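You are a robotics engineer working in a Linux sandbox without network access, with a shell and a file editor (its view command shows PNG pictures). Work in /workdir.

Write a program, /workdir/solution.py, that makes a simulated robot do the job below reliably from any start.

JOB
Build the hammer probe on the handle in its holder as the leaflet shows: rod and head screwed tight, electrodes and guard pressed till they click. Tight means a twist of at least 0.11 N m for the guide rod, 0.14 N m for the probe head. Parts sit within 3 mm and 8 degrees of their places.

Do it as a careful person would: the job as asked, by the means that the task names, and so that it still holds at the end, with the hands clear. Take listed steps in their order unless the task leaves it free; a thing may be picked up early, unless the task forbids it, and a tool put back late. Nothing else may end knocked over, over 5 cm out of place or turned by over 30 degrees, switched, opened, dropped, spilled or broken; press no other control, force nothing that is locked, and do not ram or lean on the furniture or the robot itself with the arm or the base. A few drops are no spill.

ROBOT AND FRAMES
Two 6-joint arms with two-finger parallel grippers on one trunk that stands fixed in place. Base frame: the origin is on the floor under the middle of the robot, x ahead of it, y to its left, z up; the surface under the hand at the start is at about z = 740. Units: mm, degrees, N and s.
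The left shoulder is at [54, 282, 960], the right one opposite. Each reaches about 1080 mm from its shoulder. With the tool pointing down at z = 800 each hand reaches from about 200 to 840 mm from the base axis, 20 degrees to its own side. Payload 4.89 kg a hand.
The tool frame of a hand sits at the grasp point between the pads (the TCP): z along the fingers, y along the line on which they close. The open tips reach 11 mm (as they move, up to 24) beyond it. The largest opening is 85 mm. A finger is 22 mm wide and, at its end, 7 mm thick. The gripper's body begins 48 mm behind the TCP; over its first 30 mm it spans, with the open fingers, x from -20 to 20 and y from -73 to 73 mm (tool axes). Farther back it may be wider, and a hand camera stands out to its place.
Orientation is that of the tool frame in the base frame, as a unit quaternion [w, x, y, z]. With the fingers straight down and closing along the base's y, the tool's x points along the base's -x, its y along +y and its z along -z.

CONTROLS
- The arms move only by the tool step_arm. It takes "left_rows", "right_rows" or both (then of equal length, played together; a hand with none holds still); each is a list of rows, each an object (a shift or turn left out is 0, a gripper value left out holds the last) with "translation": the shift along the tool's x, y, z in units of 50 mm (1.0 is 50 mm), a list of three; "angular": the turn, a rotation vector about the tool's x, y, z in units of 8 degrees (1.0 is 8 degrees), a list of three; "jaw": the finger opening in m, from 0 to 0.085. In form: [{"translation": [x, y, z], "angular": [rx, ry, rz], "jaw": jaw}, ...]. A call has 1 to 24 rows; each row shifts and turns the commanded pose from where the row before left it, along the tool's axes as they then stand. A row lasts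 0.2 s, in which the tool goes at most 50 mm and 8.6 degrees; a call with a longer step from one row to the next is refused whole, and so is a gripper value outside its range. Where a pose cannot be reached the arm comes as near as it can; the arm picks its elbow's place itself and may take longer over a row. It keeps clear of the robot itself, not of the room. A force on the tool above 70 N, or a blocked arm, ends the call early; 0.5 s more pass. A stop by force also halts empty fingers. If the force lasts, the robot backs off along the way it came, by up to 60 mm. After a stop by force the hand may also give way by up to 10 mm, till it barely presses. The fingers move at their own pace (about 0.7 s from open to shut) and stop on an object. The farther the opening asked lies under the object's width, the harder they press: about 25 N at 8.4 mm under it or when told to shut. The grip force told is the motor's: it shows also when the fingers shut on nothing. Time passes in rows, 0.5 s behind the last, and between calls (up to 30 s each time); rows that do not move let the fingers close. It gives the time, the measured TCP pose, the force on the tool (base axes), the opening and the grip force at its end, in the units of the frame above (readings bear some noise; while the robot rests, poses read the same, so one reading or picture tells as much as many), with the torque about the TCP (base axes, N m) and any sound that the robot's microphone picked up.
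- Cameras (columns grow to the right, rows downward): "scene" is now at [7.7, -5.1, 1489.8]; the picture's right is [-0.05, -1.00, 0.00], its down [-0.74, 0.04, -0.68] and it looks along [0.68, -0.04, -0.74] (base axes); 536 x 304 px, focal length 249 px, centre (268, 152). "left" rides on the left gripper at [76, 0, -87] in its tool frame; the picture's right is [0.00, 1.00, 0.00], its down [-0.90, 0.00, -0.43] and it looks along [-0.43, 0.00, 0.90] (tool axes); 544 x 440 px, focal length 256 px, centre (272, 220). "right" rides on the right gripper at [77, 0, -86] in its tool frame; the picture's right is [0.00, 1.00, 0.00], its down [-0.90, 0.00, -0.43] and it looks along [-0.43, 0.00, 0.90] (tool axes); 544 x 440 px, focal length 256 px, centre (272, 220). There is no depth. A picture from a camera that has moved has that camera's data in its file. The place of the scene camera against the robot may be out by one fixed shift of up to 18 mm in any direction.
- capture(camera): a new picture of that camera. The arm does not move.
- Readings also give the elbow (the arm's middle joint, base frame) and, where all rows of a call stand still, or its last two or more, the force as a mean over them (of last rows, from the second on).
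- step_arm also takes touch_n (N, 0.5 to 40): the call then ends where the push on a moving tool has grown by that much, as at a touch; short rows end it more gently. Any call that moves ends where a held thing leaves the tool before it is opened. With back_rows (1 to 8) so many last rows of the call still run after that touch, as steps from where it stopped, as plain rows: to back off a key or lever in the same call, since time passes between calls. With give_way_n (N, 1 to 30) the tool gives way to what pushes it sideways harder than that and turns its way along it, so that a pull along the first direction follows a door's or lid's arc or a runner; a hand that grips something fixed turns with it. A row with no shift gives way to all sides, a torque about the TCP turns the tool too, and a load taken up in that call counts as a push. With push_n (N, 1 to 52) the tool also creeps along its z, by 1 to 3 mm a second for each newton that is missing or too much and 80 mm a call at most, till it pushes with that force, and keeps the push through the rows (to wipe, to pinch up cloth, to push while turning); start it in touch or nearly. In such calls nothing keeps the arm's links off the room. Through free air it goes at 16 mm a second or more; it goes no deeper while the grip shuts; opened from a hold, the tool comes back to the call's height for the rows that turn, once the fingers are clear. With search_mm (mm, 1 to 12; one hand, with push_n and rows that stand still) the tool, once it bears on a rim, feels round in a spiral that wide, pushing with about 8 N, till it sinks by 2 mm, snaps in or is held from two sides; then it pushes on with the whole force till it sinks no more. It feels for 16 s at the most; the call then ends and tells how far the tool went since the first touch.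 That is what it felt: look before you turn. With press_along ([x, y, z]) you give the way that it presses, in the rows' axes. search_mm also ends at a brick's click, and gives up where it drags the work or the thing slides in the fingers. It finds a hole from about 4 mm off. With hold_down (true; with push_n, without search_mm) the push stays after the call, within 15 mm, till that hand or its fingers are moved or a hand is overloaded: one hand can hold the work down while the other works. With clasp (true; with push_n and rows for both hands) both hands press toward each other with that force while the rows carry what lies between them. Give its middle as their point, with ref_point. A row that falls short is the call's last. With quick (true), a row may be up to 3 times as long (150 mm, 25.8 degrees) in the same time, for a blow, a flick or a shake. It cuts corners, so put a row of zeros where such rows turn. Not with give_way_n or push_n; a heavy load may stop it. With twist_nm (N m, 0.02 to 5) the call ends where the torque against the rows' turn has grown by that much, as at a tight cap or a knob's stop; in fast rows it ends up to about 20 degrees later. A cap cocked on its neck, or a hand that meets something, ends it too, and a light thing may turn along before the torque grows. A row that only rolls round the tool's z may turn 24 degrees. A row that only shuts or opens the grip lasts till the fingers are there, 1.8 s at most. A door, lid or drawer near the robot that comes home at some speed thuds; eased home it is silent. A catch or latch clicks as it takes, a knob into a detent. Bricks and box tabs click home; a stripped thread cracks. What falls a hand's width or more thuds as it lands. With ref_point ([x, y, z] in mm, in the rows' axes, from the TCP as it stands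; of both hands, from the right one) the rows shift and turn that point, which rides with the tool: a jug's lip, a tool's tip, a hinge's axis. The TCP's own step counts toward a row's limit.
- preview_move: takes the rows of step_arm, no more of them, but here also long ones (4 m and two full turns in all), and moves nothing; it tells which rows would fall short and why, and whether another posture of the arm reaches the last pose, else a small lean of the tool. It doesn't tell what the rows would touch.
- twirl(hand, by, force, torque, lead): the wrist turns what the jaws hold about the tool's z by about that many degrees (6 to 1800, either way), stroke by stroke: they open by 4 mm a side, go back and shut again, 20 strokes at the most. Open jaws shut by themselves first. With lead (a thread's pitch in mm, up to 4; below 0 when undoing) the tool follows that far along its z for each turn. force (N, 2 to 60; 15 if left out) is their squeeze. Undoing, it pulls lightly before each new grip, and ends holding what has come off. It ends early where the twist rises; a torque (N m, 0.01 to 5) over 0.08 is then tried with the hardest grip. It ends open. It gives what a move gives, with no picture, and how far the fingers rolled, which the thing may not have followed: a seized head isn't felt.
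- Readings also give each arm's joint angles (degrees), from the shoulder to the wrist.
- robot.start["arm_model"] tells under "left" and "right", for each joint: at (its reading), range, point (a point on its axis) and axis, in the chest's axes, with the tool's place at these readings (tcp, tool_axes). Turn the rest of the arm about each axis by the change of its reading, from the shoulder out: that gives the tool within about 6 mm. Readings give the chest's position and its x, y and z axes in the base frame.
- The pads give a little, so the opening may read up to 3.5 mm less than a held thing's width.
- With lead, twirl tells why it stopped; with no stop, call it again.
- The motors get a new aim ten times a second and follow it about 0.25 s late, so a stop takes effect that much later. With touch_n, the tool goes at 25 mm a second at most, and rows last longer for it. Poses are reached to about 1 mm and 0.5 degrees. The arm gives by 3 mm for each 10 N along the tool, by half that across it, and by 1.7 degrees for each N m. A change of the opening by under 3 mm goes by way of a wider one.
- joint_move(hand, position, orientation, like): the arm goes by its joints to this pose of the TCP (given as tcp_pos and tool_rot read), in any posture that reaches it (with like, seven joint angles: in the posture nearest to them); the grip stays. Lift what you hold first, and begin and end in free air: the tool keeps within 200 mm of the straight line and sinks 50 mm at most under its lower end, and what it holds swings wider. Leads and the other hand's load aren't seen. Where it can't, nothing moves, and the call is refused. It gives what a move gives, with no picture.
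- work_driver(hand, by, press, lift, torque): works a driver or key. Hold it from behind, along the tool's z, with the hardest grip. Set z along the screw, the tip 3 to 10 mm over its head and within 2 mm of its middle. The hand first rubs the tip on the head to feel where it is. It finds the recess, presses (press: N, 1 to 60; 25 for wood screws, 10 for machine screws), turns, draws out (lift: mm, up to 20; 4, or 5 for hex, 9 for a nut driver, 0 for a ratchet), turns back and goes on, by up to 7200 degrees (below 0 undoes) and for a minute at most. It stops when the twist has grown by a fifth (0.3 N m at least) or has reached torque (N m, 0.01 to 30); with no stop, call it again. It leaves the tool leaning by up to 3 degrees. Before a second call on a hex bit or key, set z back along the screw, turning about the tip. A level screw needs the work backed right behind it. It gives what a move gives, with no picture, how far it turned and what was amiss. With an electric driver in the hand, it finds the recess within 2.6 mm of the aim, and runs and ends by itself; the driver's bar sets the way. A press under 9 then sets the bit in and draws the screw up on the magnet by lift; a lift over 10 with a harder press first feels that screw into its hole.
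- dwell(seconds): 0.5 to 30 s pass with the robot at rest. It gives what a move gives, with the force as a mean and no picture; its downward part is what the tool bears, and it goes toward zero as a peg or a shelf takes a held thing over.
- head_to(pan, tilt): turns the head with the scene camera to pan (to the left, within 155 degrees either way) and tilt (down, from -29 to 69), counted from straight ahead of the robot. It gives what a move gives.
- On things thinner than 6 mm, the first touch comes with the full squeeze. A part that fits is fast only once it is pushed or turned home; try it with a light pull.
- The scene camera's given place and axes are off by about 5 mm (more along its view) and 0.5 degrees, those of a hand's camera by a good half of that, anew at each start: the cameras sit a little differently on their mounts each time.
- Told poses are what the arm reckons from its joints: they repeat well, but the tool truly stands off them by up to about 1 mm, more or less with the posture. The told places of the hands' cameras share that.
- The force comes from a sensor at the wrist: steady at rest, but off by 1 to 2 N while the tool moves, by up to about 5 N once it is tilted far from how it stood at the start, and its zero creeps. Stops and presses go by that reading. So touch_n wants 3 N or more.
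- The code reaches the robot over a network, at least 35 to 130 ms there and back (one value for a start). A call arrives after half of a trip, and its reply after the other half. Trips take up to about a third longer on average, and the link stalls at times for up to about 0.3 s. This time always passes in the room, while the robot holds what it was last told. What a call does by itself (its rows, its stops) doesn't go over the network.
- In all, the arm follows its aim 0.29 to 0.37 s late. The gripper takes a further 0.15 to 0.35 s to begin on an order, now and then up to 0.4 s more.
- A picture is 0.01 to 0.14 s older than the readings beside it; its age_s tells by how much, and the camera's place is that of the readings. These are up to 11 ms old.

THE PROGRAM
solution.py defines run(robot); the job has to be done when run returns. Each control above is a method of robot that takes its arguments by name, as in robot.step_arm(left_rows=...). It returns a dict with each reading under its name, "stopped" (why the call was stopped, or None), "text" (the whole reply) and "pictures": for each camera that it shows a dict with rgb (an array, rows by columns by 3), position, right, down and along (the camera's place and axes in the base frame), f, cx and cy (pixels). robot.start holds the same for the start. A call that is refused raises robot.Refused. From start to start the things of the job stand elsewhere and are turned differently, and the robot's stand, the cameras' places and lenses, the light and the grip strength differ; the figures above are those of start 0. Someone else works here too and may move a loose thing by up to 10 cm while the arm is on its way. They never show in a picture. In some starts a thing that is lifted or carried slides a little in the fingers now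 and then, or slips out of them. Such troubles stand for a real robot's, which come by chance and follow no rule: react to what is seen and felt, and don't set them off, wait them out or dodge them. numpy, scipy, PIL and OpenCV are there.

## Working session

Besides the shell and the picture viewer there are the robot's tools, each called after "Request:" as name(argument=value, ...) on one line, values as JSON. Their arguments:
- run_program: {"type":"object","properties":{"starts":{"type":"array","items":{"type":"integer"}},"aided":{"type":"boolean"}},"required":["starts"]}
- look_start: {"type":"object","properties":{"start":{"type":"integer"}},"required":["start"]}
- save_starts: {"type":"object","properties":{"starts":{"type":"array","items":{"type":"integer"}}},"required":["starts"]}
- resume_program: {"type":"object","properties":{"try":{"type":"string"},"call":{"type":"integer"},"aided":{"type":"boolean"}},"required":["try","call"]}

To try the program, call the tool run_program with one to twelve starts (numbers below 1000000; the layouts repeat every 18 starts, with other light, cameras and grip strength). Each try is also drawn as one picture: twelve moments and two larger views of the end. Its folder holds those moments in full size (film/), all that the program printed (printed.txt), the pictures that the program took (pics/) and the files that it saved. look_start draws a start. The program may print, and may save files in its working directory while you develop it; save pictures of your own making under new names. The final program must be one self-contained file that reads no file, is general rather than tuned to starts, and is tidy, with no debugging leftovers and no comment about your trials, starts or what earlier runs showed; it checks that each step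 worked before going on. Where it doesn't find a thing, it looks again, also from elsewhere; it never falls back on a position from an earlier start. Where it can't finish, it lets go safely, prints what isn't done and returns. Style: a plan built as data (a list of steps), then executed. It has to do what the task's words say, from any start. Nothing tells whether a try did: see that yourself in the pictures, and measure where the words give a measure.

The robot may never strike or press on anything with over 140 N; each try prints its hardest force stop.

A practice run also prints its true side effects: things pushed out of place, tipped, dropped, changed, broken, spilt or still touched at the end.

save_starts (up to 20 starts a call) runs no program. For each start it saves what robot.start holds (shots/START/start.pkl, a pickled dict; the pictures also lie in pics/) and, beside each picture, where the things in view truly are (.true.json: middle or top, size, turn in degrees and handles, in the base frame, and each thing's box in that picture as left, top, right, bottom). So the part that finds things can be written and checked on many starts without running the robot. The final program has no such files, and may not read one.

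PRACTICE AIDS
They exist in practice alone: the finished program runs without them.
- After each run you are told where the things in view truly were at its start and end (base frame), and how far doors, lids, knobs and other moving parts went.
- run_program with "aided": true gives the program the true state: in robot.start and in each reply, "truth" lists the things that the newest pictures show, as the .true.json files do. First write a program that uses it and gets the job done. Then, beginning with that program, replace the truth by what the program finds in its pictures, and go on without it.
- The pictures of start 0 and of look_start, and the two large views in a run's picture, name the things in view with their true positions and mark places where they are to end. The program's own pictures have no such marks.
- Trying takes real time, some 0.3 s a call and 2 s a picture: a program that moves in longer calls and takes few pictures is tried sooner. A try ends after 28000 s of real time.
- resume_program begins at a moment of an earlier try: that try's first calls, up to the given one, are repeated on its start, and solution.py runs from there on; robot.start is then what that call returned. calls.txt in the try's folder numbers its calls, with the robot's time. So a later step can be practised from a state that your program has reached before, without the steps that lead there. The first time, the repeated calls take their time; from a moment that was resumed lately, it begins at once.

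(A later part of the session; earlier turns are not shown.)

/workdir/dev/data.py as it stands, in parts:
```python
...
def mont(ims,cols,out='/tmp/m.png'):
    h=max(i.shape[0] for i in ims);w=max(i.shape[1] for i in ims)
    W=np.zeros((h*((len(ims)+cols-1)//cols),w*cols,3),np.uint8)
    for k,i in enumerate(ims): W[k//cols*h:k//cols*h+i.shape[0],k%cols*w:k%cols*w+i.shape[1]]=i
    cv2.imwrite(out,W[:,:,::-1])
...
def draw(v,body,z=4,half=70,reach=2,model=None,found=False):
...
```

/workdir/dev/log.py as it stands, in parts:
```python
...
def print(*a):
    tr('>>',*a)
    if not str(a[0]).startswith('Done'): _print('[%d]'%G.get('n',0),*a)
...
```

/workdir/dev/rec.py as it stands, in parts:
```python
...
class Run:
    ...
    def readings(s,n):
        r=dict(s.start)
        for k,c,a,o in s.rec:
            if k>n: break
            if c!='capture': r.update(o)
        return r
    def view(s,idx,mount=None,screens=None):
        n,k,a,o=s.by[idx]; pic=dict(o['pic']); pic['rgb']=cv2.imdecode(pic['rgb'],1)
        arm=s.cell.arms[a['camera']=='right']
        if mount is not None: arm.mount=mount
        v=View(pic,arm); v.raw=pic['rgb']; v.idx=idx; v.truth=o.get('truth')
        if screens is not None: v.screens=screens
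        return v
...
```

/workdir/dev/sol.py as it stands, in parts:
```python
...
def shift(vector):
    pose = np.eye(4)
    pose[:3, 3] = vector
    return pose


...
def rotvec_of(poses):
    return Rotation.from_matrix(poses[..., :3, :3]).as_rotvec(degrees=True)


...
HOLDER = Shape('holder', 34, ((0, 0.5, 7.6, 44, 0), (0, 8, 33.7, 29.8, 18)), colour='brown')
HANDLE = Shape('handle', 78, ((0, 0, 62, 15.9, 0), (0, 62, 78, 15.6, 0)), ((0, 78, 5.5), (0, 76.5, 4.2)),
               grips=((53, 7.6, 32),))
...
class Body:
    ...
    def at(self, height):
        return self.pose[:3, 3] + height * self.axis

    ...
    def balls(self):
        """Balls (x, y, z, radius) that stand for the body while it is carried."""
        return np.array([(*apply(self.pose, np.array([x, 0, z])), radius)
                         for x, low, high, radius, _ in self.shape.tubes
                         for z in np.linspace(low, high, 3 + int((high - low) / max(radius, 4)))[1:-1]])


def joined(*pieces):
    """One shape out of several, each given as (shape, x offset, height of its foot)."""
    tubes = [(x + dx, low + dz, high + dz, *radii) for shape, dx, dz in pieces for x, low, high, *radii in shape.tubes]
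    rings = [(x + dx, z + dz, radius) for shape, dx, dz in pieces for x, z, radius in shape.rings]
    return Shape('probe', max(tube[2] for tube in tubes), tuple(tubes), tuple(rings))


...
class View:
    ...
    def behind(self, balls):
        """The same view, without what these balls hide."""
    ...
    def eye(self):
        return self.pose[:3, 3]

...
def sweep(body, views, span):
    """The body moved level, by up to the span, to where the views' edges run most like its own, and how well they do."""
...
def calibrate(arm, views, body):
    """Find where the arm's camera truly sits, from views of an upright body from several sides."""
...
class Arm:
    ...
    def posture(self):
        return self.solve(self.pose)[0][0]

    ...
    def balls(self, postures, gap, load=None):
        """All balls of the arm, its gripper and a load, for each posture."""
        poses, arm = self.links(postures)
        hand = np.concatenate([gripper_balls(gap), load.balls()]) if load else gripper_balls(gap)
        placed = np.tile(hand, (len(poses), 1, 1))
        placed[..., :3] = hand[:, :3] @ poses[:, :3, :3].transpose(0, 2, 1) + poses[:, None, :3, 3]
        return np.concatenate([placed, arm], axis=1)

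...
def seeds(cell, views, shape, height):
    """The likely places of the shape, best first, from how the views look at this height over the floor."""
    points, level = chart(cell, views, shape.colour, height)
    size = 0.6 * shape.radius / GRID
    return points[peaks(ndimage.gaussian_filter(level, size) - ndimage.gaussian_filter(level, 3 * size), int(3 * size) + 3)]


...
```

Request:
run_program(starts=[82,83,84,85,86,87,88,89,90,91,92,93])

```text
start 82: the program ran to its end; ended at 793 s after 464 calls; force stops 0; side effects: none; picture: runs/028_start82/film.png
truly, at the start (base frame, mm): rubber buffer middle [588.0, -15.0, 755.0], turned -132.0 degrees; rubber buffer middle [550.0, -248.0, 755.0], turned -51.0 degrees; slide weight middle [656.0, 168.0, 780.0], turned 34.0 degrees; guide rod middle [589.0, 93.0, 771.0], turned 0.0 degrees; probe head middle [625.0, -109.0, 763.0], turned -39.0 degrees; electrode middle [792.0, -112.0, 771.0], turned -103.0 degrees; electrode middle [561.0, -131.0, 771.0], turned -143.0 degrees; electrode guard middle [881.0, -274.0, 768.0], turned -141.0 degrees; folded teal t-shirt middle [623.0, -508.0, 771.0], turned -89.0 degrees; folded teal t-shirt middle [617.0, -502.0, 750.0], turned -91.0 degrees; red long-sleeved top middle [750.0, 348.0, 768.0], its own corners (two of the hem, then the upper outer ends) [[763.0, 264.0, 744.0], [719.0, 273.0, 741.0], [677.0, 352.0, 755.0], [748.0, 408.0, 755.0]], the middle of its top edge [669.0, 369.0, 753.0], 15% lying open; probe handle middle [710.0, -70.0, 788.0], turned -90.0 degrees; hammer probe parts board middle [680.0, -70.0, 761.0], turned -90.0 degrees; yellow t-shirt middle [844.0, -495.0, 769.0], its own corners (two of the hem, then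 the upper outer ends) [[892.0, -515.0, 742.0], [826.0, -509.0, 741.0], [758.0, -515.0, 741.0], [909.0, -457.0, 741.0]], the middle of its top edge [789.0, -480.0, 762.0], 20% lying open
truly, at the end (base frame, mm): rubber buffer middle [710.0, -70.0, 846.0], turned -135.0 degrees; rubber buffer middle [710.0, -71.0, 920.0], turned -33.0 degrees; slide weight middle [710.0, -71.0, 883.0], turned 20.0 degrees; guide rod middle [710.0, -70.0, 884.0], turned 73.0 degrees; probe head middle [710.0, -70.0, 954.0], turned 59.0 degrees; electrode middle [717.0, -59.0, 982.0], turned -104.0 degrees; electrode middle [704.0, -81.0, 982.0], turned 157.0 degrees; electrode guard middle [710.0, -70.0, 983.0], turned -126.0 degrees; folded teal t-shirt middle [623.0, -508.0, 771.0], turned -89.0 degrees; folded teal t-shirt middle [617.0, -502.0, 750.0], turned -91.0 degrees; red long-sleeved top middle [750.0, 348.0, 768.0], its own corners (two of the hem, then the upper outer ends) [[763.0, 264.0, 744.0], [719.0, 273.0, 741.0], [677.0, 352.0, 755.0], [748.0, 408.0, 755.0]], the middle of its top edge [669.0, 369.0, 753.0], 15% lying open
[162] Setback (slide the first buffer onto the rod): the buffer has moved
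sim 793 real 1848 cpu 38 calls 464

start 83: the program ran to its end; ended at 871 s after 492 calls; force stops 0; side effects: none; picture: runs/028_start83/film.png
truly, at the start (base frame, mm): rubber buffer middle [696.0, 200.0, 755.0], turned 28.0 degrees; rubber buffer middle [656.0, -86.0, 755.0], turned -76.0 degrees; slide weight middle [593.0, 297.0, 780.0], turned -76.0 degrees; guide rod middle [589.0, 193.0, 771.0], turned 0.0 degrees; probe head middle [720.0, -37.0, 763.0], turned -21.0 degrees; electrode middle [646.0, -33.0, 771.0], turned 168.0 degrees; electrode middle [596.0, 17.0, 771.0], turned -123.0 degrees; electrode guard middle [741.0, -230.0, 777.0], turned 140.0 degrees; red long-sleeved top middle [750.0, 448.0, 768.0], its own corners (two of the hem, then the upper outer ends) [[763.0, 364.0, 744.0], [719.0, 373.0, 741.0], [677.0, 452.0, 755.0], [748.0, 508.0, 755.0]], the middle of its top edge [669.0, 469.0, 753.0], 15% lying open; folded teal t-shirt middle [623.0, -408.0, 771.0], turned -89.0 degrees; probe handle middle [710.0, 30.0, 788.0], turned -90.0 degrees; folded teal t-shirt middle [617.0, -403.0, 750.0], turned -91.0 degrees; hammer probe parts board middle [680.0, 30.0, 761.0], turned -90.0 degrees
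truly, at the end (base frame, mm): rubber buffer middle [709.0, 29.0, 920.0], turned 11.0 degrees; rubber buffer middle [711.0, 30.0, 846.0], turned -57.0 degrees; slide weight middle [710.0, 30.0, 883.0], turned -93.0 degrees; guide rod middle [710.0, 29.0, 884.0], turned 74.0 degrees; probe head middle [710.0, 29.0, 954.0], turned 73.0 degrees; electrode guard middle [710.0, 29.0, 983.0], turned 167.0 degrees; folded teal t-shirt middle [623.0, -408.0, 771.0], turned -89.0 degrees; folded teal t-shirt middle [617.0, -403.0, 750.0], turned -91.0 degrees; red long-sleeved top middle [750.0, 448.0, 768.0], its own corners (two of the hem, then the upper outer ends) [[763.0, 364.0, 744.0], [719.0, 373.0, 741.0], [677.0, 452.0, 755.0], [748.0, 508.0, 755.0]], the middle of its top edge [669.0, 469.0, 753.0], 15% lying open; yellow t-shirt middle [843.0, -395.0, 769.0], its own corners (two of the hem, then the upper outer ends) [[892.0, -415.0, 742.0], [826.0, -410.0, 741.0], [758.0, -416.0, 741.0], [909.0, -357.0, 741.0]], the middle of its top edge [789.0, -380.0, 762.0], 20% lying open
sim 871 real 2004 cpu 38 calls 492

start 84: the program ran to its end; ended at 802 s after 458 calls; force stops 0; side effects: none; picture: runs/028_start84/film.png
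truly, at the start (base frame, mm): rubber buffer middle [519.0, 185.0, 755.0], turned 141.0 degrees; rubber buffer middle [790.0, 91.0, 755.0], turned 146.0 degrees; slide weight middle [599.0, 6.0, 780.0], turned 151.0 degrees; guide rod middle [589.0, 243.0, 771.0], turned 0.0 degrees; probe head middle [857.0, -164.0, 762.0], turned -97.0 degrees; electrode middle [562.0, 52.0, 771.0], turned 100.0 degrees; electrode middle [696.0, 149.0, 771.0], turned -162.0 degrees; electrode guard middle [815.0, 15.0, 777.0], turned 71.0 degrees; folded teal t-shirt middle [623.0, -358.0, 771.0], turned -89.0 degrees; folded teal t-shirt middle [617.0, -353.0, 750.0], turned -91.0 degrees; probe handle middle [710.0, 80.0, 788.0], turned -90.0 degrees; hammer probe parts board middle [680.0, 80.0, 761.0], turned -90.0 degrees; yellow t-shirt middle [843.0, -345.0, 769.0], its own corners (two of the hem, then the upper outer ends) [[892.0, -365.0, 742.0], [826.0, -360.0, 741.0], [758.0, -366.0, 741.0], [909.0, -307.0, 741.0]], the middle of its top edge [789.0, -330.0, 762.0], 20% lying open
truly, at the end (base frame, mm): rubber buffer middle [710.0, 79.0, 920.0], turned 139.0 degrees; slide weight middle [711.0, 79.0, 883.0], turned 166.0 degrees; guide rod middle [710.0, 80.0, 884.0], turned 89.0 degrees; probe head middle [710.0, 80.0, 954.0], turned 143.0 degrees; electrode guard middle [710.0, 80.0, 983.0], turned 78.0 degrees; folded teal t-shirt middle [623.0, -358.0, 771.0], turned -89.0 degrees; folded teal t-shirt middle [617.0, -353.0, 750.0], turned -91.0 degrees; red long-sleeved top middle [750.0, 498.0, 768.0], its own corners (two of the hem, then the upper outer ends) [[763.0, 414.0, 744.0], [719.0, 423.0, 741.0], [677.0, 502.0, 755.0], [748.0, 558.0, 755.0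]], the middle of its top edge [669.0, 519.0, 753.0], 15% lying open; probe handle middle [710.0, 80.0, 788.0], turned -89.0 degrees; yellow t-shirt middle [843.0, -345.0, 769.0], its own corners (two of the hem, then the upper outer ends) [[892.0, -365.0, 742.0], [826.0, -360.0, 741.0], [758.0, -366.0, 741.0], [909.0, -307.0, 741.0]], the middle of its top edge [789.0, -330.0, 762.0], 20% lying open
[407] Setback (press the guard onto the head): the guard is not where it was
sim 802 real 1839 cpu 45 calls 458

start 85: the program ran to its end; ended at 1522 s after 862 calls; force stops 0; side effects: none; picture: runs/028_start85/film.png
truly, at the start (base frame, mm): rubber buffer middle [722.0, -80.0, 755.0], turned 160.0 degrees; rubber buffer middle [826.0, 176.0, 755.0], turned 138.0 degrees; slide weight middle [764.0, 237.0, 780.0], turned -68.0 degrees; guide rod middle [589.0, 143.0, 771.0], turned 0.0 degrees; probe head middle [500.0, 38.0, 761.0], turned 70.0 degrees; electrode middle [672.0, 7.0, 771.0], turned -97.0 degrees; electrode middle [627.0, -126.0, 771.0], turned 134.0 degrees; electrode guard middle [598.0, -182.0, 777.0], turned -12.0 degrees; folded teal t-shirt middle [623.0, -458.0, 771.0], turned -89.0 degrees; folded teal t-shirt middle [616.0, -453.0, 750.0], turned -91.0 degrees; yellow t-shirt middle [843.0, -445.0, 769.0], its own corners (two of the hem, then the upper outer ends) [[892.0, -465.0, 742.0], [826.0, -460.0, 741.0], [758.0, -466.0, 741.0], [909.0, -407.0, 741.0]], the middle of its top edge [789.0, -430.0, 762.0], 20% lying open; probe handle middle [710.0, -20.0, 788.0], turned -90.0 degrees; hammer probe parts board middle [680.0, -20.0, 761.0], turned -90.0 degrees; red long-sleeved top middle [750.0,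 398.0, 768.0], its own corners (two of the hem, then the upper outer ends) [[763.0, 314.0, 744.0], [719.0, 323.0, 741.0], [677.0, 402.0, 755.0], [748.0, 458.0, 755.0]], the middle of its top edge [669.0, 419.0, 753.0], 15% lying open
truly, at the end (base frame, mm): rubber buffer middle [711.0, -20.0, 846.0], turned 159.0 degrees; rubber buffer middle [711.0, -20.0, 920.0], turned 117.0 degrees; slide weight middle [711.0, -21.0, 883.0], turned -79.0 degrees; guide rod middle [710.0, -20.0, 884.0], turned 68.0 degrees; probe head middle [710.0, -20.0, 954.0], turned 41.0 degrees; electrode middle [720.0, -12.0, 982.0], turned -102.0 degrees; electrode middle [701.0, -29.0, 982.0], turned 145.0 degrees; electrode guard middle [710.0, -20.0, 983.0], turned 1.0 degrees; folded teal t-shirt middle [623.0, -458.0, 771.0], turned -89.0 degrees; folded teal t-shirt middle [616.0, -453.0, 750.0], turned -91.0 degrees; red long-sleeved top middle [750.0, 398.0, 768.0], its own corners (two of the hem, then the upper outer ends) [[763.0, 314.0, 744.0], [719.0, 323.0, 741.0], [677.0, 402.0, 755.0], [748.0, 458.0, 755.0]], the middle of its top edge [669.0, 419.0, 753.0], 15% lying open
[298] Setback (screw the probe head onto the rod): the probe head is not where it was
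[318] Setback (screw the probe head onto the rod): the probe head is not where it was
[353] Setback (screw the probe head onto the rod): the probe head is nowhere to be seen
[383] Setback (screw the probe head onto the rod): the probe head is not where it was
[418] Setback (screw the probe head onto the rod): the probe head is nowhere to be seen
[448] Setback (screw the probe head onto the rod): the probe head is not where it was
[564] Setback (screw the probe head onto the rod): the probe head does not go on
[628] Setback (screw the probe head onto the rod): the probe head does not go on
sim 1522 real 3011 cpu 160 calls 862

start 86: the program ran to its end; ended at 807 s after 446 calls; force stops 0; side effects: none; picture: runs/028_start86/film.png
truly, at the start (base frame, mm): rubber buffer middle [830.0, 175.0, 755.0], turned -135.0 degrees; rubber buffer middle [641.0, -26.0, 755.0], turned 166.0 degrees; slide weight middle [832.0, 272.0, 780.0], turned 173.0 degrees; guide rod middle [589.0, 193.0, 771.0], turned 0.0 degrees; probe head middle [889.0, -18.0, 754.0], turned 65.0 degrees; electrode middle [577.0, 24.0, 771.0], turned 127.0 degrees; electrode middle [762.0, 86.0, 771.0], turned -111.0 degrees; electrode guard middle [580.0, -98.0, 777.0], turned -67.0 degrees; probe handle middle [710.0, 30.0, 788.0], turned -90.0 degrees; red long-sleeved top middle [750.0, 448.0, 768.0], its own corners (two of the hem, then the upper outer ends) [[763.0, 364.0, 744.0], [719.0, 373.0, 741.0], [677.0, 452.0, 755.0], [748.0, 508.0, 755.0]], the middle of its top edge [669.0, 469.0, 753.0], 15% lying open; hammer probe parts board middle [680.0, 30.0, 761.0], turned -90.0 degrees; folded teal t-shirt middle [623.0, -408.0, 771.0], turned -89.0 degrees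; folded teal t-shirt middle [617.0, -403.0, 750.0], turned -91.0 degrees
truly, at the end (base frame, mm): rubber buffer middle [711.0, 29.0, 920.0], turned -150.0 degrees; rubber buffer middle [710.0, 29.0, 846.0], turned 163.0 degrees; slide weight middle [711.0, 30.0, 883.0], turned 158.0 degrees; guide rod middle [710.0, 30.0, 884.0], turned 73.0 degrees; probe head middle [710.0, 30.0, 954.0], turned -91.0 degrees; electrode guard middle [710.0, 30.0, 983.0], turned -69.0 degrees; folded teal t-shirt middle [623.0, -408.0, 771.0], turned -89.0 degrees; folded teal t-shirt middle [617.0, -403.0, 750.0], turned -91.0 degrees; red long-sleeved top middle [750.0, 448.0, 768.0], its own corners (two of the hem, then the upper outer ends) [[763.0, 364.0, 744.0], [719.0, 373.0, 741.0], [677.0, 452.0, 755.0], [748.0, 508.0, 755.0]], the middle of its top edge [669.0, 469.0, 753.0], 15% lying open; yellow t-shirt middle [843.0, -395.0, 769.0], its own corners (two of the hem, then the upper outer ends) [[892.0, -415.0, 742.0], [826.0, -410.0, 741.0], [758.0, -416.0, 741.0], [909.0, -357.0, 741.0]], the middle of its top edge [789.0, -380.0, 762.0], 20% lying open
sim 806 real 1850 cpu 39 calls 446

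start 87: the program ran to its end; ended at 880 s after 502 calls; force stops 0; side effects: none; picture: runs/028_start87/film.png
truly, at the start (base frame, mm): rubber buffer middle [862.0, -45.0, 755.0], turned -50.0 degrees; rubber buffer middle [573.0, 42.0, 755.0], turned 58.0 degrees; slide weight middle [686.0, 76.0, 780.0], turned -94.0 degrees; guide rod middle [639.0, 143.0, 771.0], turned 0.0 degrees; probe head middle [916.0, 98.0, 760.0], turned 50.0 degrees; electrode middle [687.0, -197.0, 771.0], turned -116.0 degrees; electrode middle [551.0, -17.0, 762.0], turned 105.0 degrees; electrode guard middle [879.0, -144.0, 777.0], turned 126.0 degrees; red long-sleeved top middle [800.0, 398.0, 768.0], its own corners (two of the hem, then the upper outer ends) [[813.0, 314.0, 744.0], [769.0, 323.0, 741.0], [727.0, 402.0, 755.0], [798.0, 458.0, 755.0]], the middle of its top edge [719.0, 419.0, 753.0], 15% lying open; probe handle middle [760.0, -20.0, 788.0], turned -90.0 degrees
truly, at the end (base frame, mm): rubber buffer middle [759.0, -19.0, 920.0], turned 59.0 degrees; slide weight middle [759.0, -20.0, 883.0], turned -90.0 degrees; guide rod middle [760.0, -20.0, 884.0], turned 72.0 degrees; probe head middle [760.0, -20.0, 954.0], turned 150.0 degrees; electrode middle [771.0, -26.0, 982.0], turned -102.0 degrees; electrode middle [749.0, -14.0, 982.0], turned 105.0 degrees; electrode guard middle [760.0, -20.0, 983.0], turned 141.0 degrees; folded teal t-shirt middle [673.0, -458.0, 771.0], turned -89.0 degrees; folded teal t-shirt middle [666.0, -453.0, 750.0], turned -91.0 degrees; red long-sleeved top middle [800.0, 398.0, 768.0], its own corners (two of the hem, then the upper outer ends) [[813.0, 314.0, 744.0], [769.0, 323.0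, 741.0], [727.0, 402.0, 755.0], [798.0, 458.0, 755.0]], the middle of its top edge [719.0, 419.0, 753.0], 15% lying open
sim 880 real 1956 cpu 35 calls 502

start 88: the program ran to its end; ended at 723 s after 428 calls; force stops 0; side effects: none; picture: runs/028_start88/film.png
truly, at the start (base frame, mm): rubber buffer middle [667.0, -143.0, 755.0], turned -155.0 degrees; rubber buffer middle [879.0, -38.0, 746.0], turned 93.0 degrees; slide weight middle [513.0, 168.0, 780.0], turned 154.0 degrees; guide rod middle [589.0, 143.0, 771.0], turned 0.0 degrees; probe head middle [842.0, 15.0, 763.0], turned 100.0 degrees; electrode middle [615.0, -110.0, 771.0], turned -55.0 degrees; electrode middle [696.0, -217.0, 771.0], turned -46.0 degrees; electrode guard middle [840.0, -302.0, 777.0], turned -7.0 degrees; probe handle middle [710.0, -20.0, 788.0], turned -90.0 degrees; red long-sleeved top middle [750.0, 398.0, 768.0], its own corners (two of the hem, then the upper outer ends) [[763.0, 314.0, 744.0], [719.0, 323.0, 741.0], [677.0, 402.0, 755.0], [748.0, 458.0, 755.0]], the middle of its top edge [669.0, 419.0, 753.0], 15% lying open; hammer probe parts board middle [680.0, -20.0, 761.0], turned -90.0 degrees; folded teal t-shirt middle [623.0, -458.0, 771.0], turned -89.0 degrees; folded teal t-shirt middle [616.0, -453.0, 750.0], turned -91.0 degrees
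truly, at the end (base frame, mm): rubber buffer middle [709.0, -20.0, 846.0], turned -142.0 degrees; rubber buffer middle [709.0, -21.0, 920.0], turned 89.0 degrees; slide weight middle [709.0, -20.0, 883.0], turned 136.0 degrees; guide rod middle [709.0, -21.0, 884.0], turned 72.0 degrees; probe head middle [709.0, -21.0, 954.0], turned -18.0 degrees; electrode middle [721.0, -24.0, 982.0], turned -57.0 degrees; electrode middle [698.0, -17.0, 982.0], turned -34.0 degrees; electrode guard middle [709.0, -21.0, 983.0], turned 6.0 degrees; folded teal t-shirt middle [623.0, -458.0, 771.0], turned -89.0 degrees; folded teal t-shirt middle [616.0, -453.0, 750.0], turned -91.0 degrees; red long-sleeved top middle [750.0, 398.0, 768.0], its own corners (two of the hem, then the upper outer ends) [[763.0, 314.0, 744.0], [719.0, 323.0, 741.0], [677.0, 402.0, 755.0], [748.0, 458.0, 755.0]], the middle of its top edge [669.0, 419.0, 753.0], 15% lying open
sim 723 real 1750 cpu 34 calls 428

start 89: the program ran to its end; ended at 876 s after 523 calls; force stops 0; side effects: none; picture: runs/028_start89/film.png
truly, at the start (base frame, mm): rubber buffer middle [604.0, 20.0, 755.0], turned -118.0 degrees; rubber buffer middle [503.0, -34.0, 752.0], turned -95.0 degrees; slide weight middle [648.0, 343.0, 780.0], turned -147.0 degrees; guide rod middle [589.0, 293.0, 771.0], turned 0.0 degrees; probe head middle [789.0, 74.0, 763.0], turned 45.0 degrees; electrode middle [841.0, -29.0, 771.0], turned 57.0 degrees; electrode middle [493.0, 211.0, 762.0], turned -28.0 degrees; electrode guard middle [673.0, 204.0, 777.0], turned 30.0 degrees; folded teal t-shirt middle [623.0, -308.0, 771.0], turned -89.0 degrees; probe handle middle [710.0, 130.0, 788.0],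 turned -90.0 degrees; folded teal t-shirt middle [617.0, -303.0, 750.0], turned -91.0 degrees; hammer probe parts board middle [680.0, 130.0, 761.0], turned -90.0 degrees; red long-sleeved top middle [750.0, 548.0, 768.0], its own corners (two of the hem, then the upper outer ends) [[763.0, 464.0, 744.0], [719.0, 473.0, 741.0], [677.0, 552.0, 755.0], [748.0, 608.0, 755.0]], the middle of its top edge [669.0, 569.0, 753.0], 15% lying open
truly, at the end (base frame, mm): rubber buffer middle [709.0, 130.0, 920.0], turned -101.0 degrees; slide weight middle [709.0, 130.0, 883.0], turned -169.0 degrees; guide rod middle [709.0, 130.0, 884.0], turned 83.0 degrees; probe head middle [709.0, 130.0, 954.0], turned 161.0 degrees; electrode guard middle [709.0, 130.0, 983.0], turned 24.0 degrees; folded teal t-shirt middle [623.0, -308.0, 771.0], turned -89.0 degrees; folded teal t-shirt middle [617.0, -303.0, 750.0], turned -91.0 degrees; red long-sleeved top middle [750.0, 548.0, 768.0], its own corners (two of the hem, then the upper outer ends) [[763.0, 464.0, 744.0], [719.0, 473.0, 741.0], [677.0, 552.0, 755.0], [748.0, 608.0, 755.0]], the middle of its top edge [669.0, 569.0, 753.0], 15% lying open; probe handle middle [709.0, 130.0, 788.0], turned -94.0 degrees; hammer probe parts board middle [680.0, 130.0, 761.0], turned -90.0 degrees
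[409] Setback (press the first electrode into the head): the electrode slipped out of the right hand
sim 876 real 2020 cpu 36 calls 523

start 90: the program ran to its end; ended at 773 s after 434 calls; force stops 0; side effects: none; picture: runs/028_start90/film.png
truly, at the start (base frame, mm): rubber buffer middle [520.0, 53.0, 755.0], turned -22.0 degrees; rubber buffer middle [744.0, -243.0, 755.0], turned -27.0 degrees; slide weight middle [783.0, 93.0, 780.0], turned 144.0 degrees; guide rod middle [589.0, 193.0, 771.0], turned 0.0 degrees; probe head middle [763.0, 162.0, 763.0], turned 96.0 degrees; electrode middle [800.0, 27.0, 771.0], turned 33.0 degrees; electrode middle [588.0, -78.0, 771.0], turned 41.0 degrees; electrode guard middle [864.0, 56.0, 774.0], turned -30.0 degrees; red long-sleeved top middle [750.0, 448.0, 768.0], its own corners (two of the hem, then the upper outer ends) [[763.0, 364.0, 744.0], [719.0, 373.0, 741.0], [677.0, 452.0, 755.0], [748.0, 508.0, 755.0]], the middle of its top edge [669.0, 469.0, 753.0], 15% lying open; folded teal t-shirt middle [623.0, -408.0, 771.0], turned -89.0 degrees; folded teal t-shirt middle [617.0, -403.0, 750.0], turned -91.0 degrees; yellow t-shirt middle [843.0, -395.0, 769.0], its own corners (two of the hem, then the upper outer ends) [[892.0, -415.0, 742.0], [826.0, -410.0, 741.0], [758.0, -416.0, 741.0], [909.0, -357.0, 741.0]], the middle of its top edge [789.0, -380.0, 762.0], 20% lying open; probe handle middle [710.0, 30.0, 788.0], turned -90.0 degrees
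truly, at the end (base frame, mm): rubber buffer middle [710.0, 30.0, 846.0], turned -32.0 degrees; rubber buffer middle [711.0, 30.0, 920.0], turned -16.0 degrees; slide weight middle [711.0, 30.0, 883.0], turned 142.0 degrees; guide rod middle [710.0, 30.0, 884.0], turned 71.0 degrees; probe head middle [710.0, 30.0, 954.0], turned -153.0 degrees; electrode guard middle [710.0, 30.0, 983.0], turned -17.0 degrees; folded teal t-shirt middle [623.0, -408.0, 771.0], turned -89.0 degrees; folded teal t-shirt middle [617.0, -403.0, 750.0], turned -91.0 degrees; red long-sleeved top middle [750.0, 448.0, 768.0], its own corners (two of the hem, then the upper outer ends) [[763.0, 364.0, 744.0], [719.0, 373.0, 741.0], [677.0, 452.0, 755.0], [748.0, 508.0, 755.0]], the middle of its top edge [669.0, 469.0, 753.0], 15% lying open; yellow t-shirt middle [843.0, -395.0, 769.0], its own corners (two of the hem, then the upper outer ends) [[892.0, -415.0, 742.0], [826.0, -410.0, 741.0], [758.0, -416.0, 741.0], [909.0, -357.0, 741.0]], the middle of its top edge [789.0, -380.0, 762.0], 20% lying open
sim 773 real 1840 cpu 35 calls 434

start 91: the program ran to its end; ended at 861 s after 495 calls; force stops 0; side effects: none; picture: runs/028_start91/film.png
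truly, at the start (base frame, mm): rubber buffer middle [725.0, 215.0, 755.0], turned -51.0 degrees; rubber buffer middle [569.0, -195.0, 755.0], turned -140.0 degrees; slide weight middle [841.0, 123.0, 780.0], turned 118.0 degrees; guide rod middle [639.0, 143.0, 771.0], turned 0.0 degrees; probe head middle [789.0, -177.0, 763.0], turned 86.0 degrees; electrode middle [771.0, 69.0, 771.0], turned 175.0 degrees; electrode middle [906.0, -274.0, 762.0], turned 129.0 degrees; electrode guard middle [696.0, -119.0, 777.0], turned 101.0 degrees; probe handle middle [760.0, -20.0, 788.0], turned -90.0 degrees; folded teal t-shirt middle [673.0, -458.0, 771.0], turned -89.0 degrees; hammer probe parts board middle [730.0, -20.0, 761.0], turned -90.0 degrees; folded teal t-shirt middle [666.0, -453.0, 750.0], turned -91.0 degrees
truly, at the end (base frame, mm): rubber buffer middle [761.0, -20.0, 846.0], turned -63.0 degrees; rubber buffer middle [760.0, -20.0, 920.0], turned -119.0 degrees; slide weight middle [760.0, -20.0, 883.0], turned 105.0 degrees; guide rod middle [761.0, -20.0, 884.0], turned 72.0 degrees; probe head middle [761.0, -20.0, 954.0], turned -150.0 degrees; electrode middle [772.0, -14.0, 982.0], turned 176.0 degrees; electrode middle [750.0, -26.0, 982.0], turned 143.0 degrees; electrode guard middle [761.0, -20.0, 983.0], turned 101.0 degrees; folded teal t-shirt middle [673.0, -458.0, 771.0], turned -89.0 degrees; folded teal t-shirt middle [666.0, -453.0, 750.0], turned -91.0 degrees; red long-sleeved top middle [800.0, 398.0, 768.0], its own corners (two of the hem, then the upper outer ends) [[813.0, 314.0, 744.0], [769.0, 323.0, 741.0], [727.0, 402.0, 755.0], [798.0, 458.0, 755.0]], the middle of its top edge [719.0, 419.0, 753.0], 15% lying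 open
[262] Setback (slide the second buffer onto the rod): the buffer slipped out of the right hand
sim 861 real 1945 cpu 32 calls 495

start 92: the program ran to its end; ended at 788 s after 470 calls; force stops 0; side effects: none; picture: runs/028_start92/film.png
truly, at the start (base frame, mm): rubber buffer middle [682.0, 262.0, 755.0], turned 149.0 degrees; rubber buffer middle [836.0, -27.0, 755.0], turned 33.0 degrees; slide weight middle [598.0, 37.0, 780.0], turned 86.0 degrees; guide rod middle [589.0, 243.0, 771.0], turned 0.0 degrees; probe head middle [740.0, -97.0, 763.0], turned -4.0 degrees; electrode middle [556.0, -114.0, 771.0], turned 146.0 degrees; electrode middle [569.0, -56.0, 771.0], turned 111.0 degrees; electrode guard middle [498.0, -112.0, 775.0], turned 82.0 degrees; folded teal t-shirt middle [623.0, -358.0, 771.0], turned -89.0 degrees; folded teal t-shirt middle [617.0, -353.0, 750.0], turned -91.0 degrees; yellow t-shirt middle [843.0, -345.0, 769.0], its own corners (two of the hem, then the upper outer ends) [[892.0, -365.0, 742.0], [826.0, -360.0, 741.0], [758.0, -366.0, 741.0], [909.0, -307.0, 741.0]], the middle of its top edge [789.0, -330.0, 762.0], 20% lying open; red long-sleeved top middle [750.0, 498.0, 768.0], its own corners (two of the hem, then the upper outer ends) [[763.0, 414.0, 744.0], [719.0, 423.0, 741.0], [677.0, 502.0, 755.0], [748.0, 558.0, 755.0]], the middle of its top edge [669.0, 519.0, 753.0], 15% lying open
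truly, at the end (base frame, mm): rubber buffer middle [709.0, 80.0, 920.0], turned 134.0 degrees; rubber buffer middle [709.0, 80.0, 846.0], turned 44.0 degrees; slide weight middle [709.0, 80.0, 883.0], turned 86.0 degrees; guide rod middle [709.0, 80.0, 884.0], turned 91.0 degrees; probe head middle [709.0, 80.0, 954.0], turned 136.0 degrees; electrode guard middle [709.0, 80.0, 983.0], turned 82.0 degrees; folded teal t-shirt middle [623.0, -358.0, 771.0], turned -89.0 degrees; folded teal t-shirt middle [617.0, -353.0, 750.0], turned -91.0 degrees; red long-sleeved top middle [750.0, 498.0, 768.0], its own corners (two of the hem, then the upper outer ends) [[763.0, 414.0, 744.0], [719.0, 423.0, 741.0], [677.0, 502.0, 755.0], [748.0, 558.0, 755.0]], the middle of its top edge [669.0, 519.0, 753.0], 15% lying open; yellow t-shirt middle [843.0, -345.0, 769.0], its own corners (two of the hem, then the upper outer ends) [[892.0, -365.0, 742.0], [826.0, -360.0, 741.0], [758.0, -366.0, 741.0], [909.0, -307.0, 741.0]], the middle of its top edge [789.0, -330.0, 762.0], 20% lying open; probe handle middle [709.0, 80.0, 788.0], turned -89.0 degrees
sim 788 real 1863 cpu 33 calls 470

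start 93: the program ran to its end; ended at 1036 s after 460 calls; force stops 0; side effects: none; picture: runs/028_start93/film.png
truly, at the start (base frame, mm): rubber buffer middle [672.0, -22.0, 755.0], turned -80.0 degrees; slide weight middle [729.0, 170.0, 780.0], turned 110.0 degrees; guide rod middle [589.0, 43.0, 771.0], turned 0.0 degrees; probe head middle [885.0, -207.0, 754.0], turned 131.0 degrees; electrode middle [726.0, -420.0, 771.0], turned 103.0 degrees; electrode middle [792.0, -151.0, 771.0], turned -33.0 degrees; electrode guard middle [612.0, -158.0, 777.0], turned 145.0 degrees; red long-sleeved top middle [750.0, 298.0, 768.0], its own corners (two of the hem, then the upper outer ends) [[763.0, 214.0, 744.0], [719.0, 223.0, 741.0], [677.0, 302.0, 755.0], [748.0, 358.0, 755.0]], the middle of its top edge [669.0, 319.0, 753.0], 15% lying open; probe handle middle [710.0, -120.0, 788.0], turned -90.0 degrees; hammer probe parts board middle [680.0, -120.0, 761.0], turned -90.0 degrees
truly, at the end (base frame, mm): rubber buffer middle [671.0, -22.0, 755.0], turned -80.0 degrees; rubber buffer middle [845.0, 23.0, 755.0], turned -104.0 degrees; slide weight middle [727.0, 170.0, 780.0], turned 110.0 degrees; guide rod middle [560.0, -93.0, 757.0], turned -72.0 degrees; probe head middle [885.0, -207.0, 754.0], turned 131.0 degrees; electrode middle [725.0, -420.0, 771.0], turned 103.0 degrees; electrode middle [791.0, -151.0, 771.0], turned -33.0 degrees; electrode guard middle [614.0, -186.0, 777.0], turned 142.0 degrees; folded teal t-shirt middle [623.0, -558.0, 771.0], turned -89.0 degrees; folded teal t-shirt middle [616.0, -553.0, 750.0], turned -91.0 degrees; red long-sleeved top middle [750.0, 298.0, 768.0], its own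 corners (two of the hem, then the upper outer ends) [[763.0, 214.0, 744.0], [719.0, 223.0, 741.0], [677.0, 302.0, 755.0], [748.0, 358.0, 755.0]], the middle of its top edge [669.0, 319.0, 753.0], 15% lying open; probe handle middle [709.0, -120.0, 788.0], turned -90.0 degrees; hammer probe parts board middle [679.0, -120.0, 761.0], turned -90.0 degrees
[35] Setback (screw the guide rod into the handle): the left camera does not show the handle
[91] Setback (screw the guide rod into the handle): the guide rod has moved
[132] Setback (screw the guide rod into the handle): there was no room to get at the guide rod
[189] Setback (screw the guide rod into the handle): the right hand met something on its way to the guide rod
[253] Setback (screw the guide rod into the handle): the guide rod has moved
[262] Setback (screw the guide rod into the handle): the guide rod has moved
[314] Setback (screw the guide rod into the handle): the right hand met something on its way to the guide rod
[360] Setback (screw the guide rod into the handle): the guide rod has moved
[412] Setback (screw the guide rod into the handle): the guide rod has moved
[457] Setback (screw the guide rod into the handle): the right hand met something on its way to the guide rod
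[460] Not done: screw the guide rod into the handle
[460] Not done: slide the first buffer onto the rod
[460] Not done: slide the weight onto the rod
[460] Not done: slide the second buffer onto the rod
[460] Not done: screw the probe head onto the rod
[460] Not done: press the first electrode into the head
[460] Not done: press the second electrode into the head
[460] Not done: press the guard onto the head
sim 1036 real 1780 cpu 265 calls 460
```

```bash
cd /workdir && cp -r src dev/src_v5 && grep -v '^[0-9]* [0-9]*    [lr] ' runs/028_start93/trace.txt | cut -c1-170 | head -150
```

```text
0 0 ===== screw the guide rod into the handle
0 0 survey 
10 14 find_station 
35 52 >> Setback (screw the guide rod into the handle): the left camera does not show the handle
35 52 stand_back 
36 56 ===== screw the guide rod into the handle
36 56 survey 
45 69 find_station 
70 109 found guard [605.6, -155.5, 770.8] 
70 109 found probe head [881.0, -208.6, 746.6] 
70 109 found buffer [666.3, -20.9, 748.1] 
70 109 found buffer [842.3, 22.3, 746.0] 
70 109 found slide weight [723.7, 171.0, 772.1] 
70 109 found guide rod [585.8, 45.2, 767.9] 
70 109 found electrode [726.7, -420.1, 771.4] 
70 109 missing ['electrode']
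80 133 found guard [616.6, -155.8, 771.7] 
80 133 found probe head [891.3, -205.4, 748.7] 
80 133 found buffer [676.5, -19.0, 751.2] 
80 133 found buffer [854.0, 24.2, 742.4] 
80 133 found slide weight [735.6, 175.8, 776.0] 
80 133 found guide rod [593.2, 47.1, 766.1] 
80 133 found electrode [727.2, -420.2, 770.8] 
80 133 found electrode [797.7, -148.9, 767.3] 
80 133 missing []
80 133 inspect 
85 144 best_fit guide rod [83, 85] merit 0.25 
85 144 best_fit guide rod [83, 85] merit 0.28 
85 144 take ('left', 'guide rod', 69, -90, np.int64(0), 9)
88 154 refine confirm guide rod [88] score 0.24 moved [2.1, 0.2, -0.4] 1.2 
88 154 refine confirm guide rod [83, 85, 88] score 0.23 moved [-0.0, 0.1, 0.0] 0.4 
91 158 refine confirm guide rod [91] score 0.13 moved [1.1, -0.5, 0.4] 2.0 
91 158 >> Setback (screw the guide rod into the handle): the guide rod has moved
91 158 stand_back 
91 158 let_go 
93 164 ===== screw the guide rod into the handle
93 164 examine 
97 170 refine sight_probe handle [95, 97] score 0.44 moved [1.5, -0.8, -0.4] 0.6 
97 170 refine examine guide rod [95, 97] merit 0.05 
97 170 survey 
107 188 found guard [605.8, -156.4, 769.6] 
107 188 found probe head [880.0, -207.2, 747.5] 
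107 188 found buffer [839.7, 23.5, 749.2] 
107 188 found buffer [666.2, -20.4, 749.8] 
107 188 found slide weight [724.2, 171.2, 772.3] 
107 188 found guide rod [591.9, 47.2, 765.8] 
107 188 found electrode [727.2, -420.2, 770.3] 
107 188 missing ['electrode']
117 213 found guard [611.6, -155.0, 772.2] 
117 213 found probe head [891.3, -204.5, 746.0] 
117 213 found buffer [666.9, -16.5, 750.3] 
117 213 found buffer [840.3, 26.9, 749.0] 
117 213 found slide weight [730.5, 173.9, 778.2] 
117 213 found guide rod [587.7, 47.3, 769.3] 
117 213 found electrode [731.7, -421.1, 766.7] 
117 213 missing ['electrode']
127 237 found guard [612.8, -154.3, 773.5] 
127 237 found probe head [889.4, -204.6, 750.7] 
127 237 found buffer [838.5, 25.7, 749.9] 
127 237 found buffer [665.1, -17.7, 752.1] 
127 237 found slide weight [721.8, 172.1, 775.0] 
127 237 found guide rod [587.3, 45.6, 767.9] 
127 237 found electrode [726.9, -420.2, 770.7] 
127 237 found electrode [795.0, -147.7, 768.7] 
127 237 missing []
127 237 inspect 
132 250 best_fit guide rod [130, 132] merit 0.24 
132 250 best_fit guide rod [130, 132] merit 0.24 
132 250 >> Setback (screw the guide rod into the handle): there was no room to get at the guide rod
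132 250 stand_back 
133 273 ===== screw the guide rod into the handle
133 273 examine 
137 279 refine sight_probe handle [135, 137] score 0.44 moved [0.2, 0.2, -0.0] 0.0 
137 279 refine examine guide rod [135, 137] merit 0.06 
137 279 survey 
147 296 found guard [612.7, -157.7, 777.9] 
147 296 found probe head [886.7, -206.2, 753.6] 
147 296 found buffer [672.6, -21.8, 755.7] 
147 296 found buffer [845.8, 18.7, 758.4] 
147 296 found slide weight [729.3, 169.5, 781.3] 
147 296 found guide rod [588.1, 49.3, 762.7] 
147 296 found electrode [726.6, -419.7, 771.4] 
147 296 missing ['electrode']
157 322 found guard [612.1, -154.6, 772.9] 
157 322 found probe head [882.8, -208.7, 745.8] 
157 322 found buffer [841.7, 25.4, 747.3] 
157 322 found buffer [673.4, -17.4, 751.0] 
157 322 found slide weight [730.5, 173.8, 777.8] 
157 322 found guide rod [587.1, 58.4, 764.1] 
157 322 found electrode [726.7, -420.0, 771.9] 
157 322 missing ['electrode']
167 350 found guard [612.9, -157.7, 777.2] 
167 350 found probe head [881.6, -207.0, 745.6] 
167 350 found buffer [842.7, 23.7, 746.3] 
167 350 found buffer [666.7, -20.9, 747.6] 
167 350 found slide weight [731.4, 172.7, 779.0] 
167 350 found guide rod [590.1, 42.3, 771.6] 
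167 350 found electrode [445.9, 38.5, 740.3] 
167 350 found electrode [466.7, 46.8, 740.0] 
167 350 missing []
167 350 inspect 
172 370 best_fit guide rod [170, 172] merit 0.25 
172 370 best_fit guide rod [170, 172] merit 0.25 
172 370 take ('left', 'guide rod', 69, 90, np.int64(0), 9)
174 378 refine confirm guide rod [174] score 0.29 moved [1.8, -4.1, 1.0] 1.8 
174 378 refine confirm guide rod [170, 172, 174] score 0.22 moved [-0.4, -0.0, 0.6] 0.7 
177 383 refine confirm guide rod [177] score 0.25 moved [-0.6, 0.1, 2.2] 0.7 
177 383 refine confirm guide rod [170, 172, 174, 177] score 0.23 moved [-0.6, 0.8, 1.4] 0.5 
180 388 hand_over 
185 394 refine sight_load guide rod [184, 185] score 0.13 moved [-0.2, 1.8, -0.2] 1.8 
185 394 refine sight_load guide rod [184, 185] score 0.13 moved [0.1, 0.5, 0.3] 0.1 
185 394 refine sight_load guide rod [184, 185] score 0.12 moved [-0.1, -0.5, -0.9] 0.8 
185 394 refine sight_load guide rod [184, 185] score 0.12 moved [-0.2, 0.5, 0.0] 0.7 
185 394 refine sight_load guide rod [184, 185] score 0.15 moved [-0.6, -1.2, -0.5] 0.1 
185 394 take ('right', 'guide rod', 100, 0, 0, 9)
187 396 refine confirm guide rod [187] score 0.19 moved [1.1, -0.6, -0.3] 1.6 
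187 396 refine confirm guide rod [184, 185, 187] score 0.14 moved [-0.1, 0.2, -0.1] 0.3 
189 399 >> Setback (screw the guide rod into the handle): the right hand met something on its way to the guide rod
189 399 stand_back 
189 399 let_go 
193 407 set_down 
196 415 let_go 
200 425 ===== screw the guide rod into the handle
200 425 examine 
205 432 refine sight_probe handle [202, 205] score 0.46 moved [-0.9, 0.1, 0.0] 0.2 
205 432 refine examine guide rod [202, 205] merit 0.08 
205 432 survey 
215 449 found guard [611.7, -158.2, 778.2] 
215 449 found probe head [878.7, -207.9, 747.5] 
215 449 found buffer [671.7, -21.7, 755.2] 
215 449 found buffer [844.6, 22.3, 756.6] 
215 449 found slide weight [722.6, 169.6, 772.5] 
215 449 found guide rod [528.9, -64.8, 749.5] 
215 449 found electrode [726.7, -420.2, 770.5] 
215 449 missing ['electrode']
225 476 found guard [611.7, -157.9, 777.9] 
225 476 found probe head [879.1, -207.4, 747.5] 
225 476 found buffer [671.4, -21.9, 756.0] 
225 476 found buffer [844.9, 23.1, 756.0] 
225 476 found slide weight [724.2, 172.2, 770.5] 
225 476 found guide rod [532.2, -62.1, 751.7] 
225 476 found electrode [726.7, -420.0, 770.5] 
225 476 missing ['electrode']
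235 506 found probe head [876.9, -200.8, 750.6] 
235 506 found buffer [665.2, -17.5, 749.9] 
235 506 found buffer [838.7, 26.6, 749.1] 
235 506 found guide rod [544.6, -59.8, 751.8] 
235 506 found electrode [725.9, -419.6, 772.0] 
235 506 found electrode [783.2, -144.1, 770.4] 
235 506 missing ['guard', 'slide weight']
```

View /workdir/runs/028_start93/film.png

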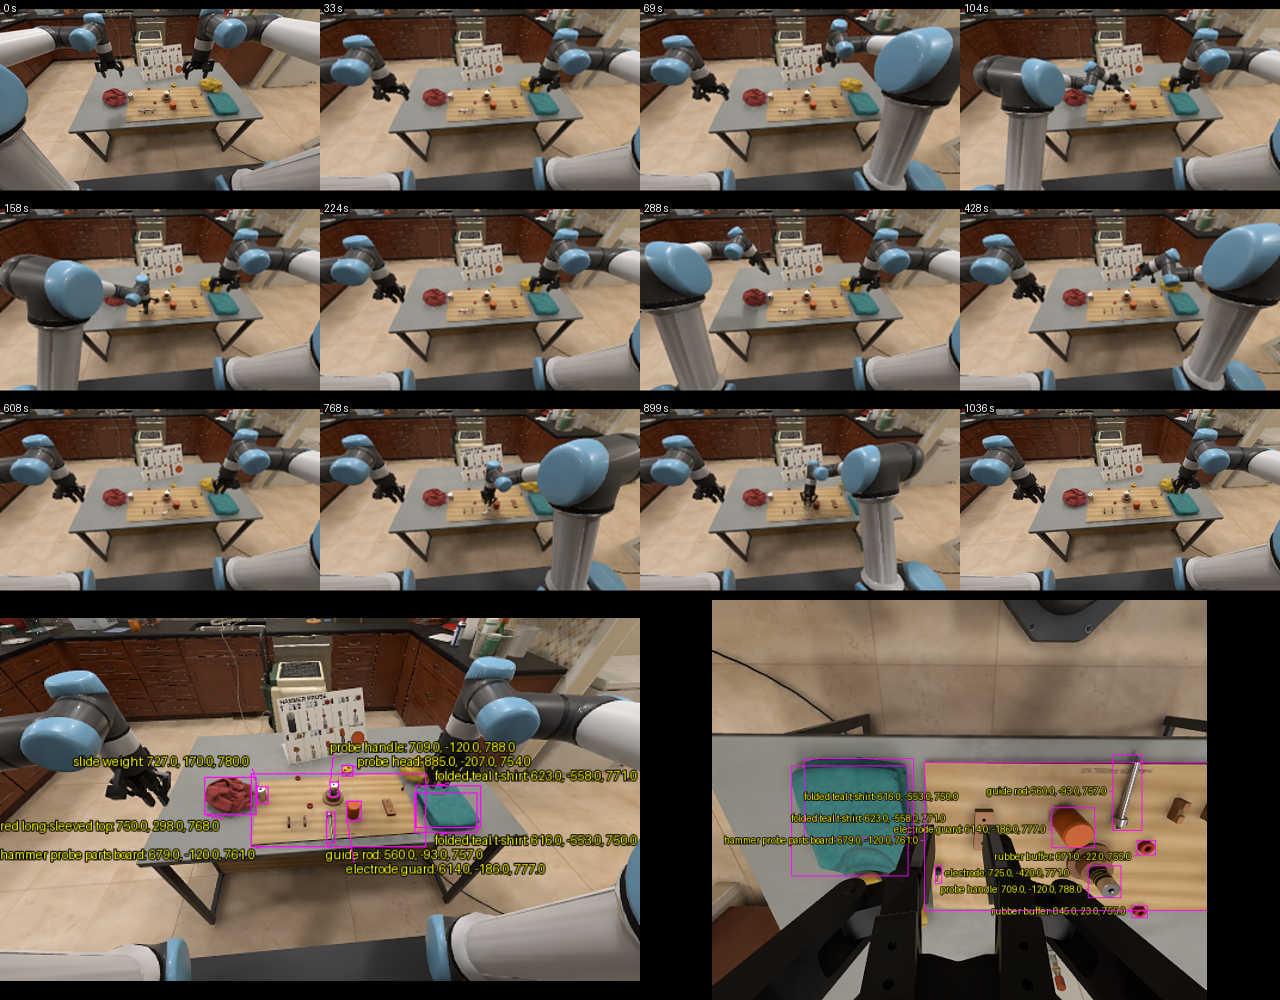

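```bash
cd /workdir && cat dev/t_cal.py | head -40; cat > dev/t_cal2.py <<'E'
import sys
from rec import *
run,st=sys.argv[1].split('/'); R=Run(run,st)
caps=[(r[0],r[2]['camera']) for r in R.rec if r[1]=='capture'][:int(sys.argv[2])]
print(caps)
for k in sorted(R.states)[:4]: print(k,[np.round(np.r_[m[:3,3],rotvec_of(m)],2).tolist() for m in R.states[k]['mounts']])
E
dev/py dev/t_cal2.py 028/93 34
```

```text
from data import *
import time
ST=joined((HOLDER,0,0),(HANDLE,0,0))
ims=[]; out={}
for s in STARTS:
    d=load(s); c=cell_of(s)
    H=[t for t in d['truth'] if t['name']=='probe handle'][0]['centre']
    for arm in c.arms:
        V=[view_of(c,x) for x in d['shots'] if x['tag']=='calib' and x['arm']==arm.name]
        t=time.time(); b,sc=calibrate(arm,V,Body(ST,shift((H[0],H[1],749))))
        print(s,arm.name,len(V),'f %.0f'%V[0].focal,arm.mount[:3,3].round(2),rotvec_of(arm.mount).round(2),'H',(b.pose[:3,3]-(H[0],H[1],749)).round(2),'%.2f %.2fs'%(sc,time.time()-t))
        out[s,arm.name]=(arm.mount,b.pose)
        if s in (0,3) and arm.name=='left': ims+=[draw(v,b,3,85) for v in V[:3]]
mont(ims,3); pickle.dump(out,open('/tmp/cal.pkl','wb'))
[(3, 'left'), (5, 'left'), (8, 'right'), (10, 'right'), (12, 'right'), (14, 'right'), (16, 'right'), (18, 'right'), (20, 'right'), (22, 'right'), (25, 'left'), (27, 'left'), (29, 'left'), (31, 'left'), (33, 'left'), (35, 'left'), (38, 'left'), (40, 'left'), (43, 'right'), (45, 'right'), (47, 'right'), (49, 'right'), (51, 'right'), (53, 'right'), (55, 'right'), (57, 'right'), (60, 'left'), (62, 'left'), (64, 'left'), (66, 'left'), (68, 'left'), (70, 'left'), (72, 'left'), (74, 'left')]
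0 [[0.0, 0.0, 0.0, 0.0, 0.0, 0.0], [0.0, 0.0, 0.0, 0.0, 0.0, 0.0]]
36 [[0.57, -4.64, 0.57, -0.14, -0.56, -0.05], [0.74, 0.11, -3.57, 0.15, -0.14, -0.13]]
93 [[-2.03, -9.32, -4.42, -0.84, -0.24, 0.02], [0.04, 0.24, -3.42, 0.24, 0.02, -0.19]]
133 [[-2.03, -9.32, -4.42, -0.84, -0.24, 0.02], [0.04, 0.24, -3.42, 0.24, 0.02, -0.19]]
```

```bash
cd /workdir && cat > dev/t_cal2.py <<'E'
import sys,glob,re
from rec import *
ST=joined((HOLDER,0,0),(HANDLE,0,0))
def views_of(R,idx):
    out=[]
    for i in idx:
        R.cell.readings.update(R.readings(i)); v=R.view(i)
        out.append(v.behind(np.concatenate([e.balls(e.posture[None],e.gap)[0] for e in R.cell.arms])))
    return out
if __name__=='__main__':
    R=Run('028','93'); V=views_of(R,[3,5,8,10]); C=views_of(R,[25,27,29,31,33,35]); arm=R.cell.arms[0]
    G=[Body(ST,shift((x,y,749))) for x,y,_ in seeds(R.cell,V,HOLDER,15)[:5]]
    for own in(V[:2],V[2:]): print([(b.at(0).round(1).tolist(),round(float(sc),2)) for b,sc in sorted([sweep(g,own,22) for g in G],key=lambda p:-p[1])[:3]])
    rough=max((sweep(g,V[:2],22) for g in G),key=lambda p:p[1])[0]
    ims=[draw(v,Body(ST,shift((710,-120,749))),2,100) for v in V[:2]+C]
    b,sc=calibrate(arm,C,rough); print(b.at(0),sc,arm.mount[:3,3],rotvec_of(arm.mount))
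    ims+=[draw(v,b,2,100) for v in V[:2]+C]
    arm.mount=np.eye(4); b,sc=calibrate(arm,C,Body(ST,shift((710,-120,749)))); print(b.at(0),sc,arm.mount[:3,3],rotvec_of(arm.mount))
    mont(ims,4)
E
dev/py dev/t_cal2.py
```

```text
[([702.8, -111.2, 749.0], 0.4), ([720.8, 171.0, 749.0], 0.25), ([599.5, 43.8, 749.0], 0.05)]
[([713.8, -119.5, 749.0], 0.58), ([729.0, 149.0, 749.0], 0.13), ([452.0, -229.0, 749.0], 0.1)]
[ 706.26612725 -117.67842388  742.18355215] 0.20079538994483864 [ 0.80779906 -4.25672948  0.98280374] [-0.03155065 -0.60574353 -0.0717348 ]
[ 709.1738513  -119.61376373  748.5860213 ] 0.5554090013395763 [-0.93176289  1.81477287 -6.29145334] [-0.27450249 -0.00355378 -0.13400312]
```

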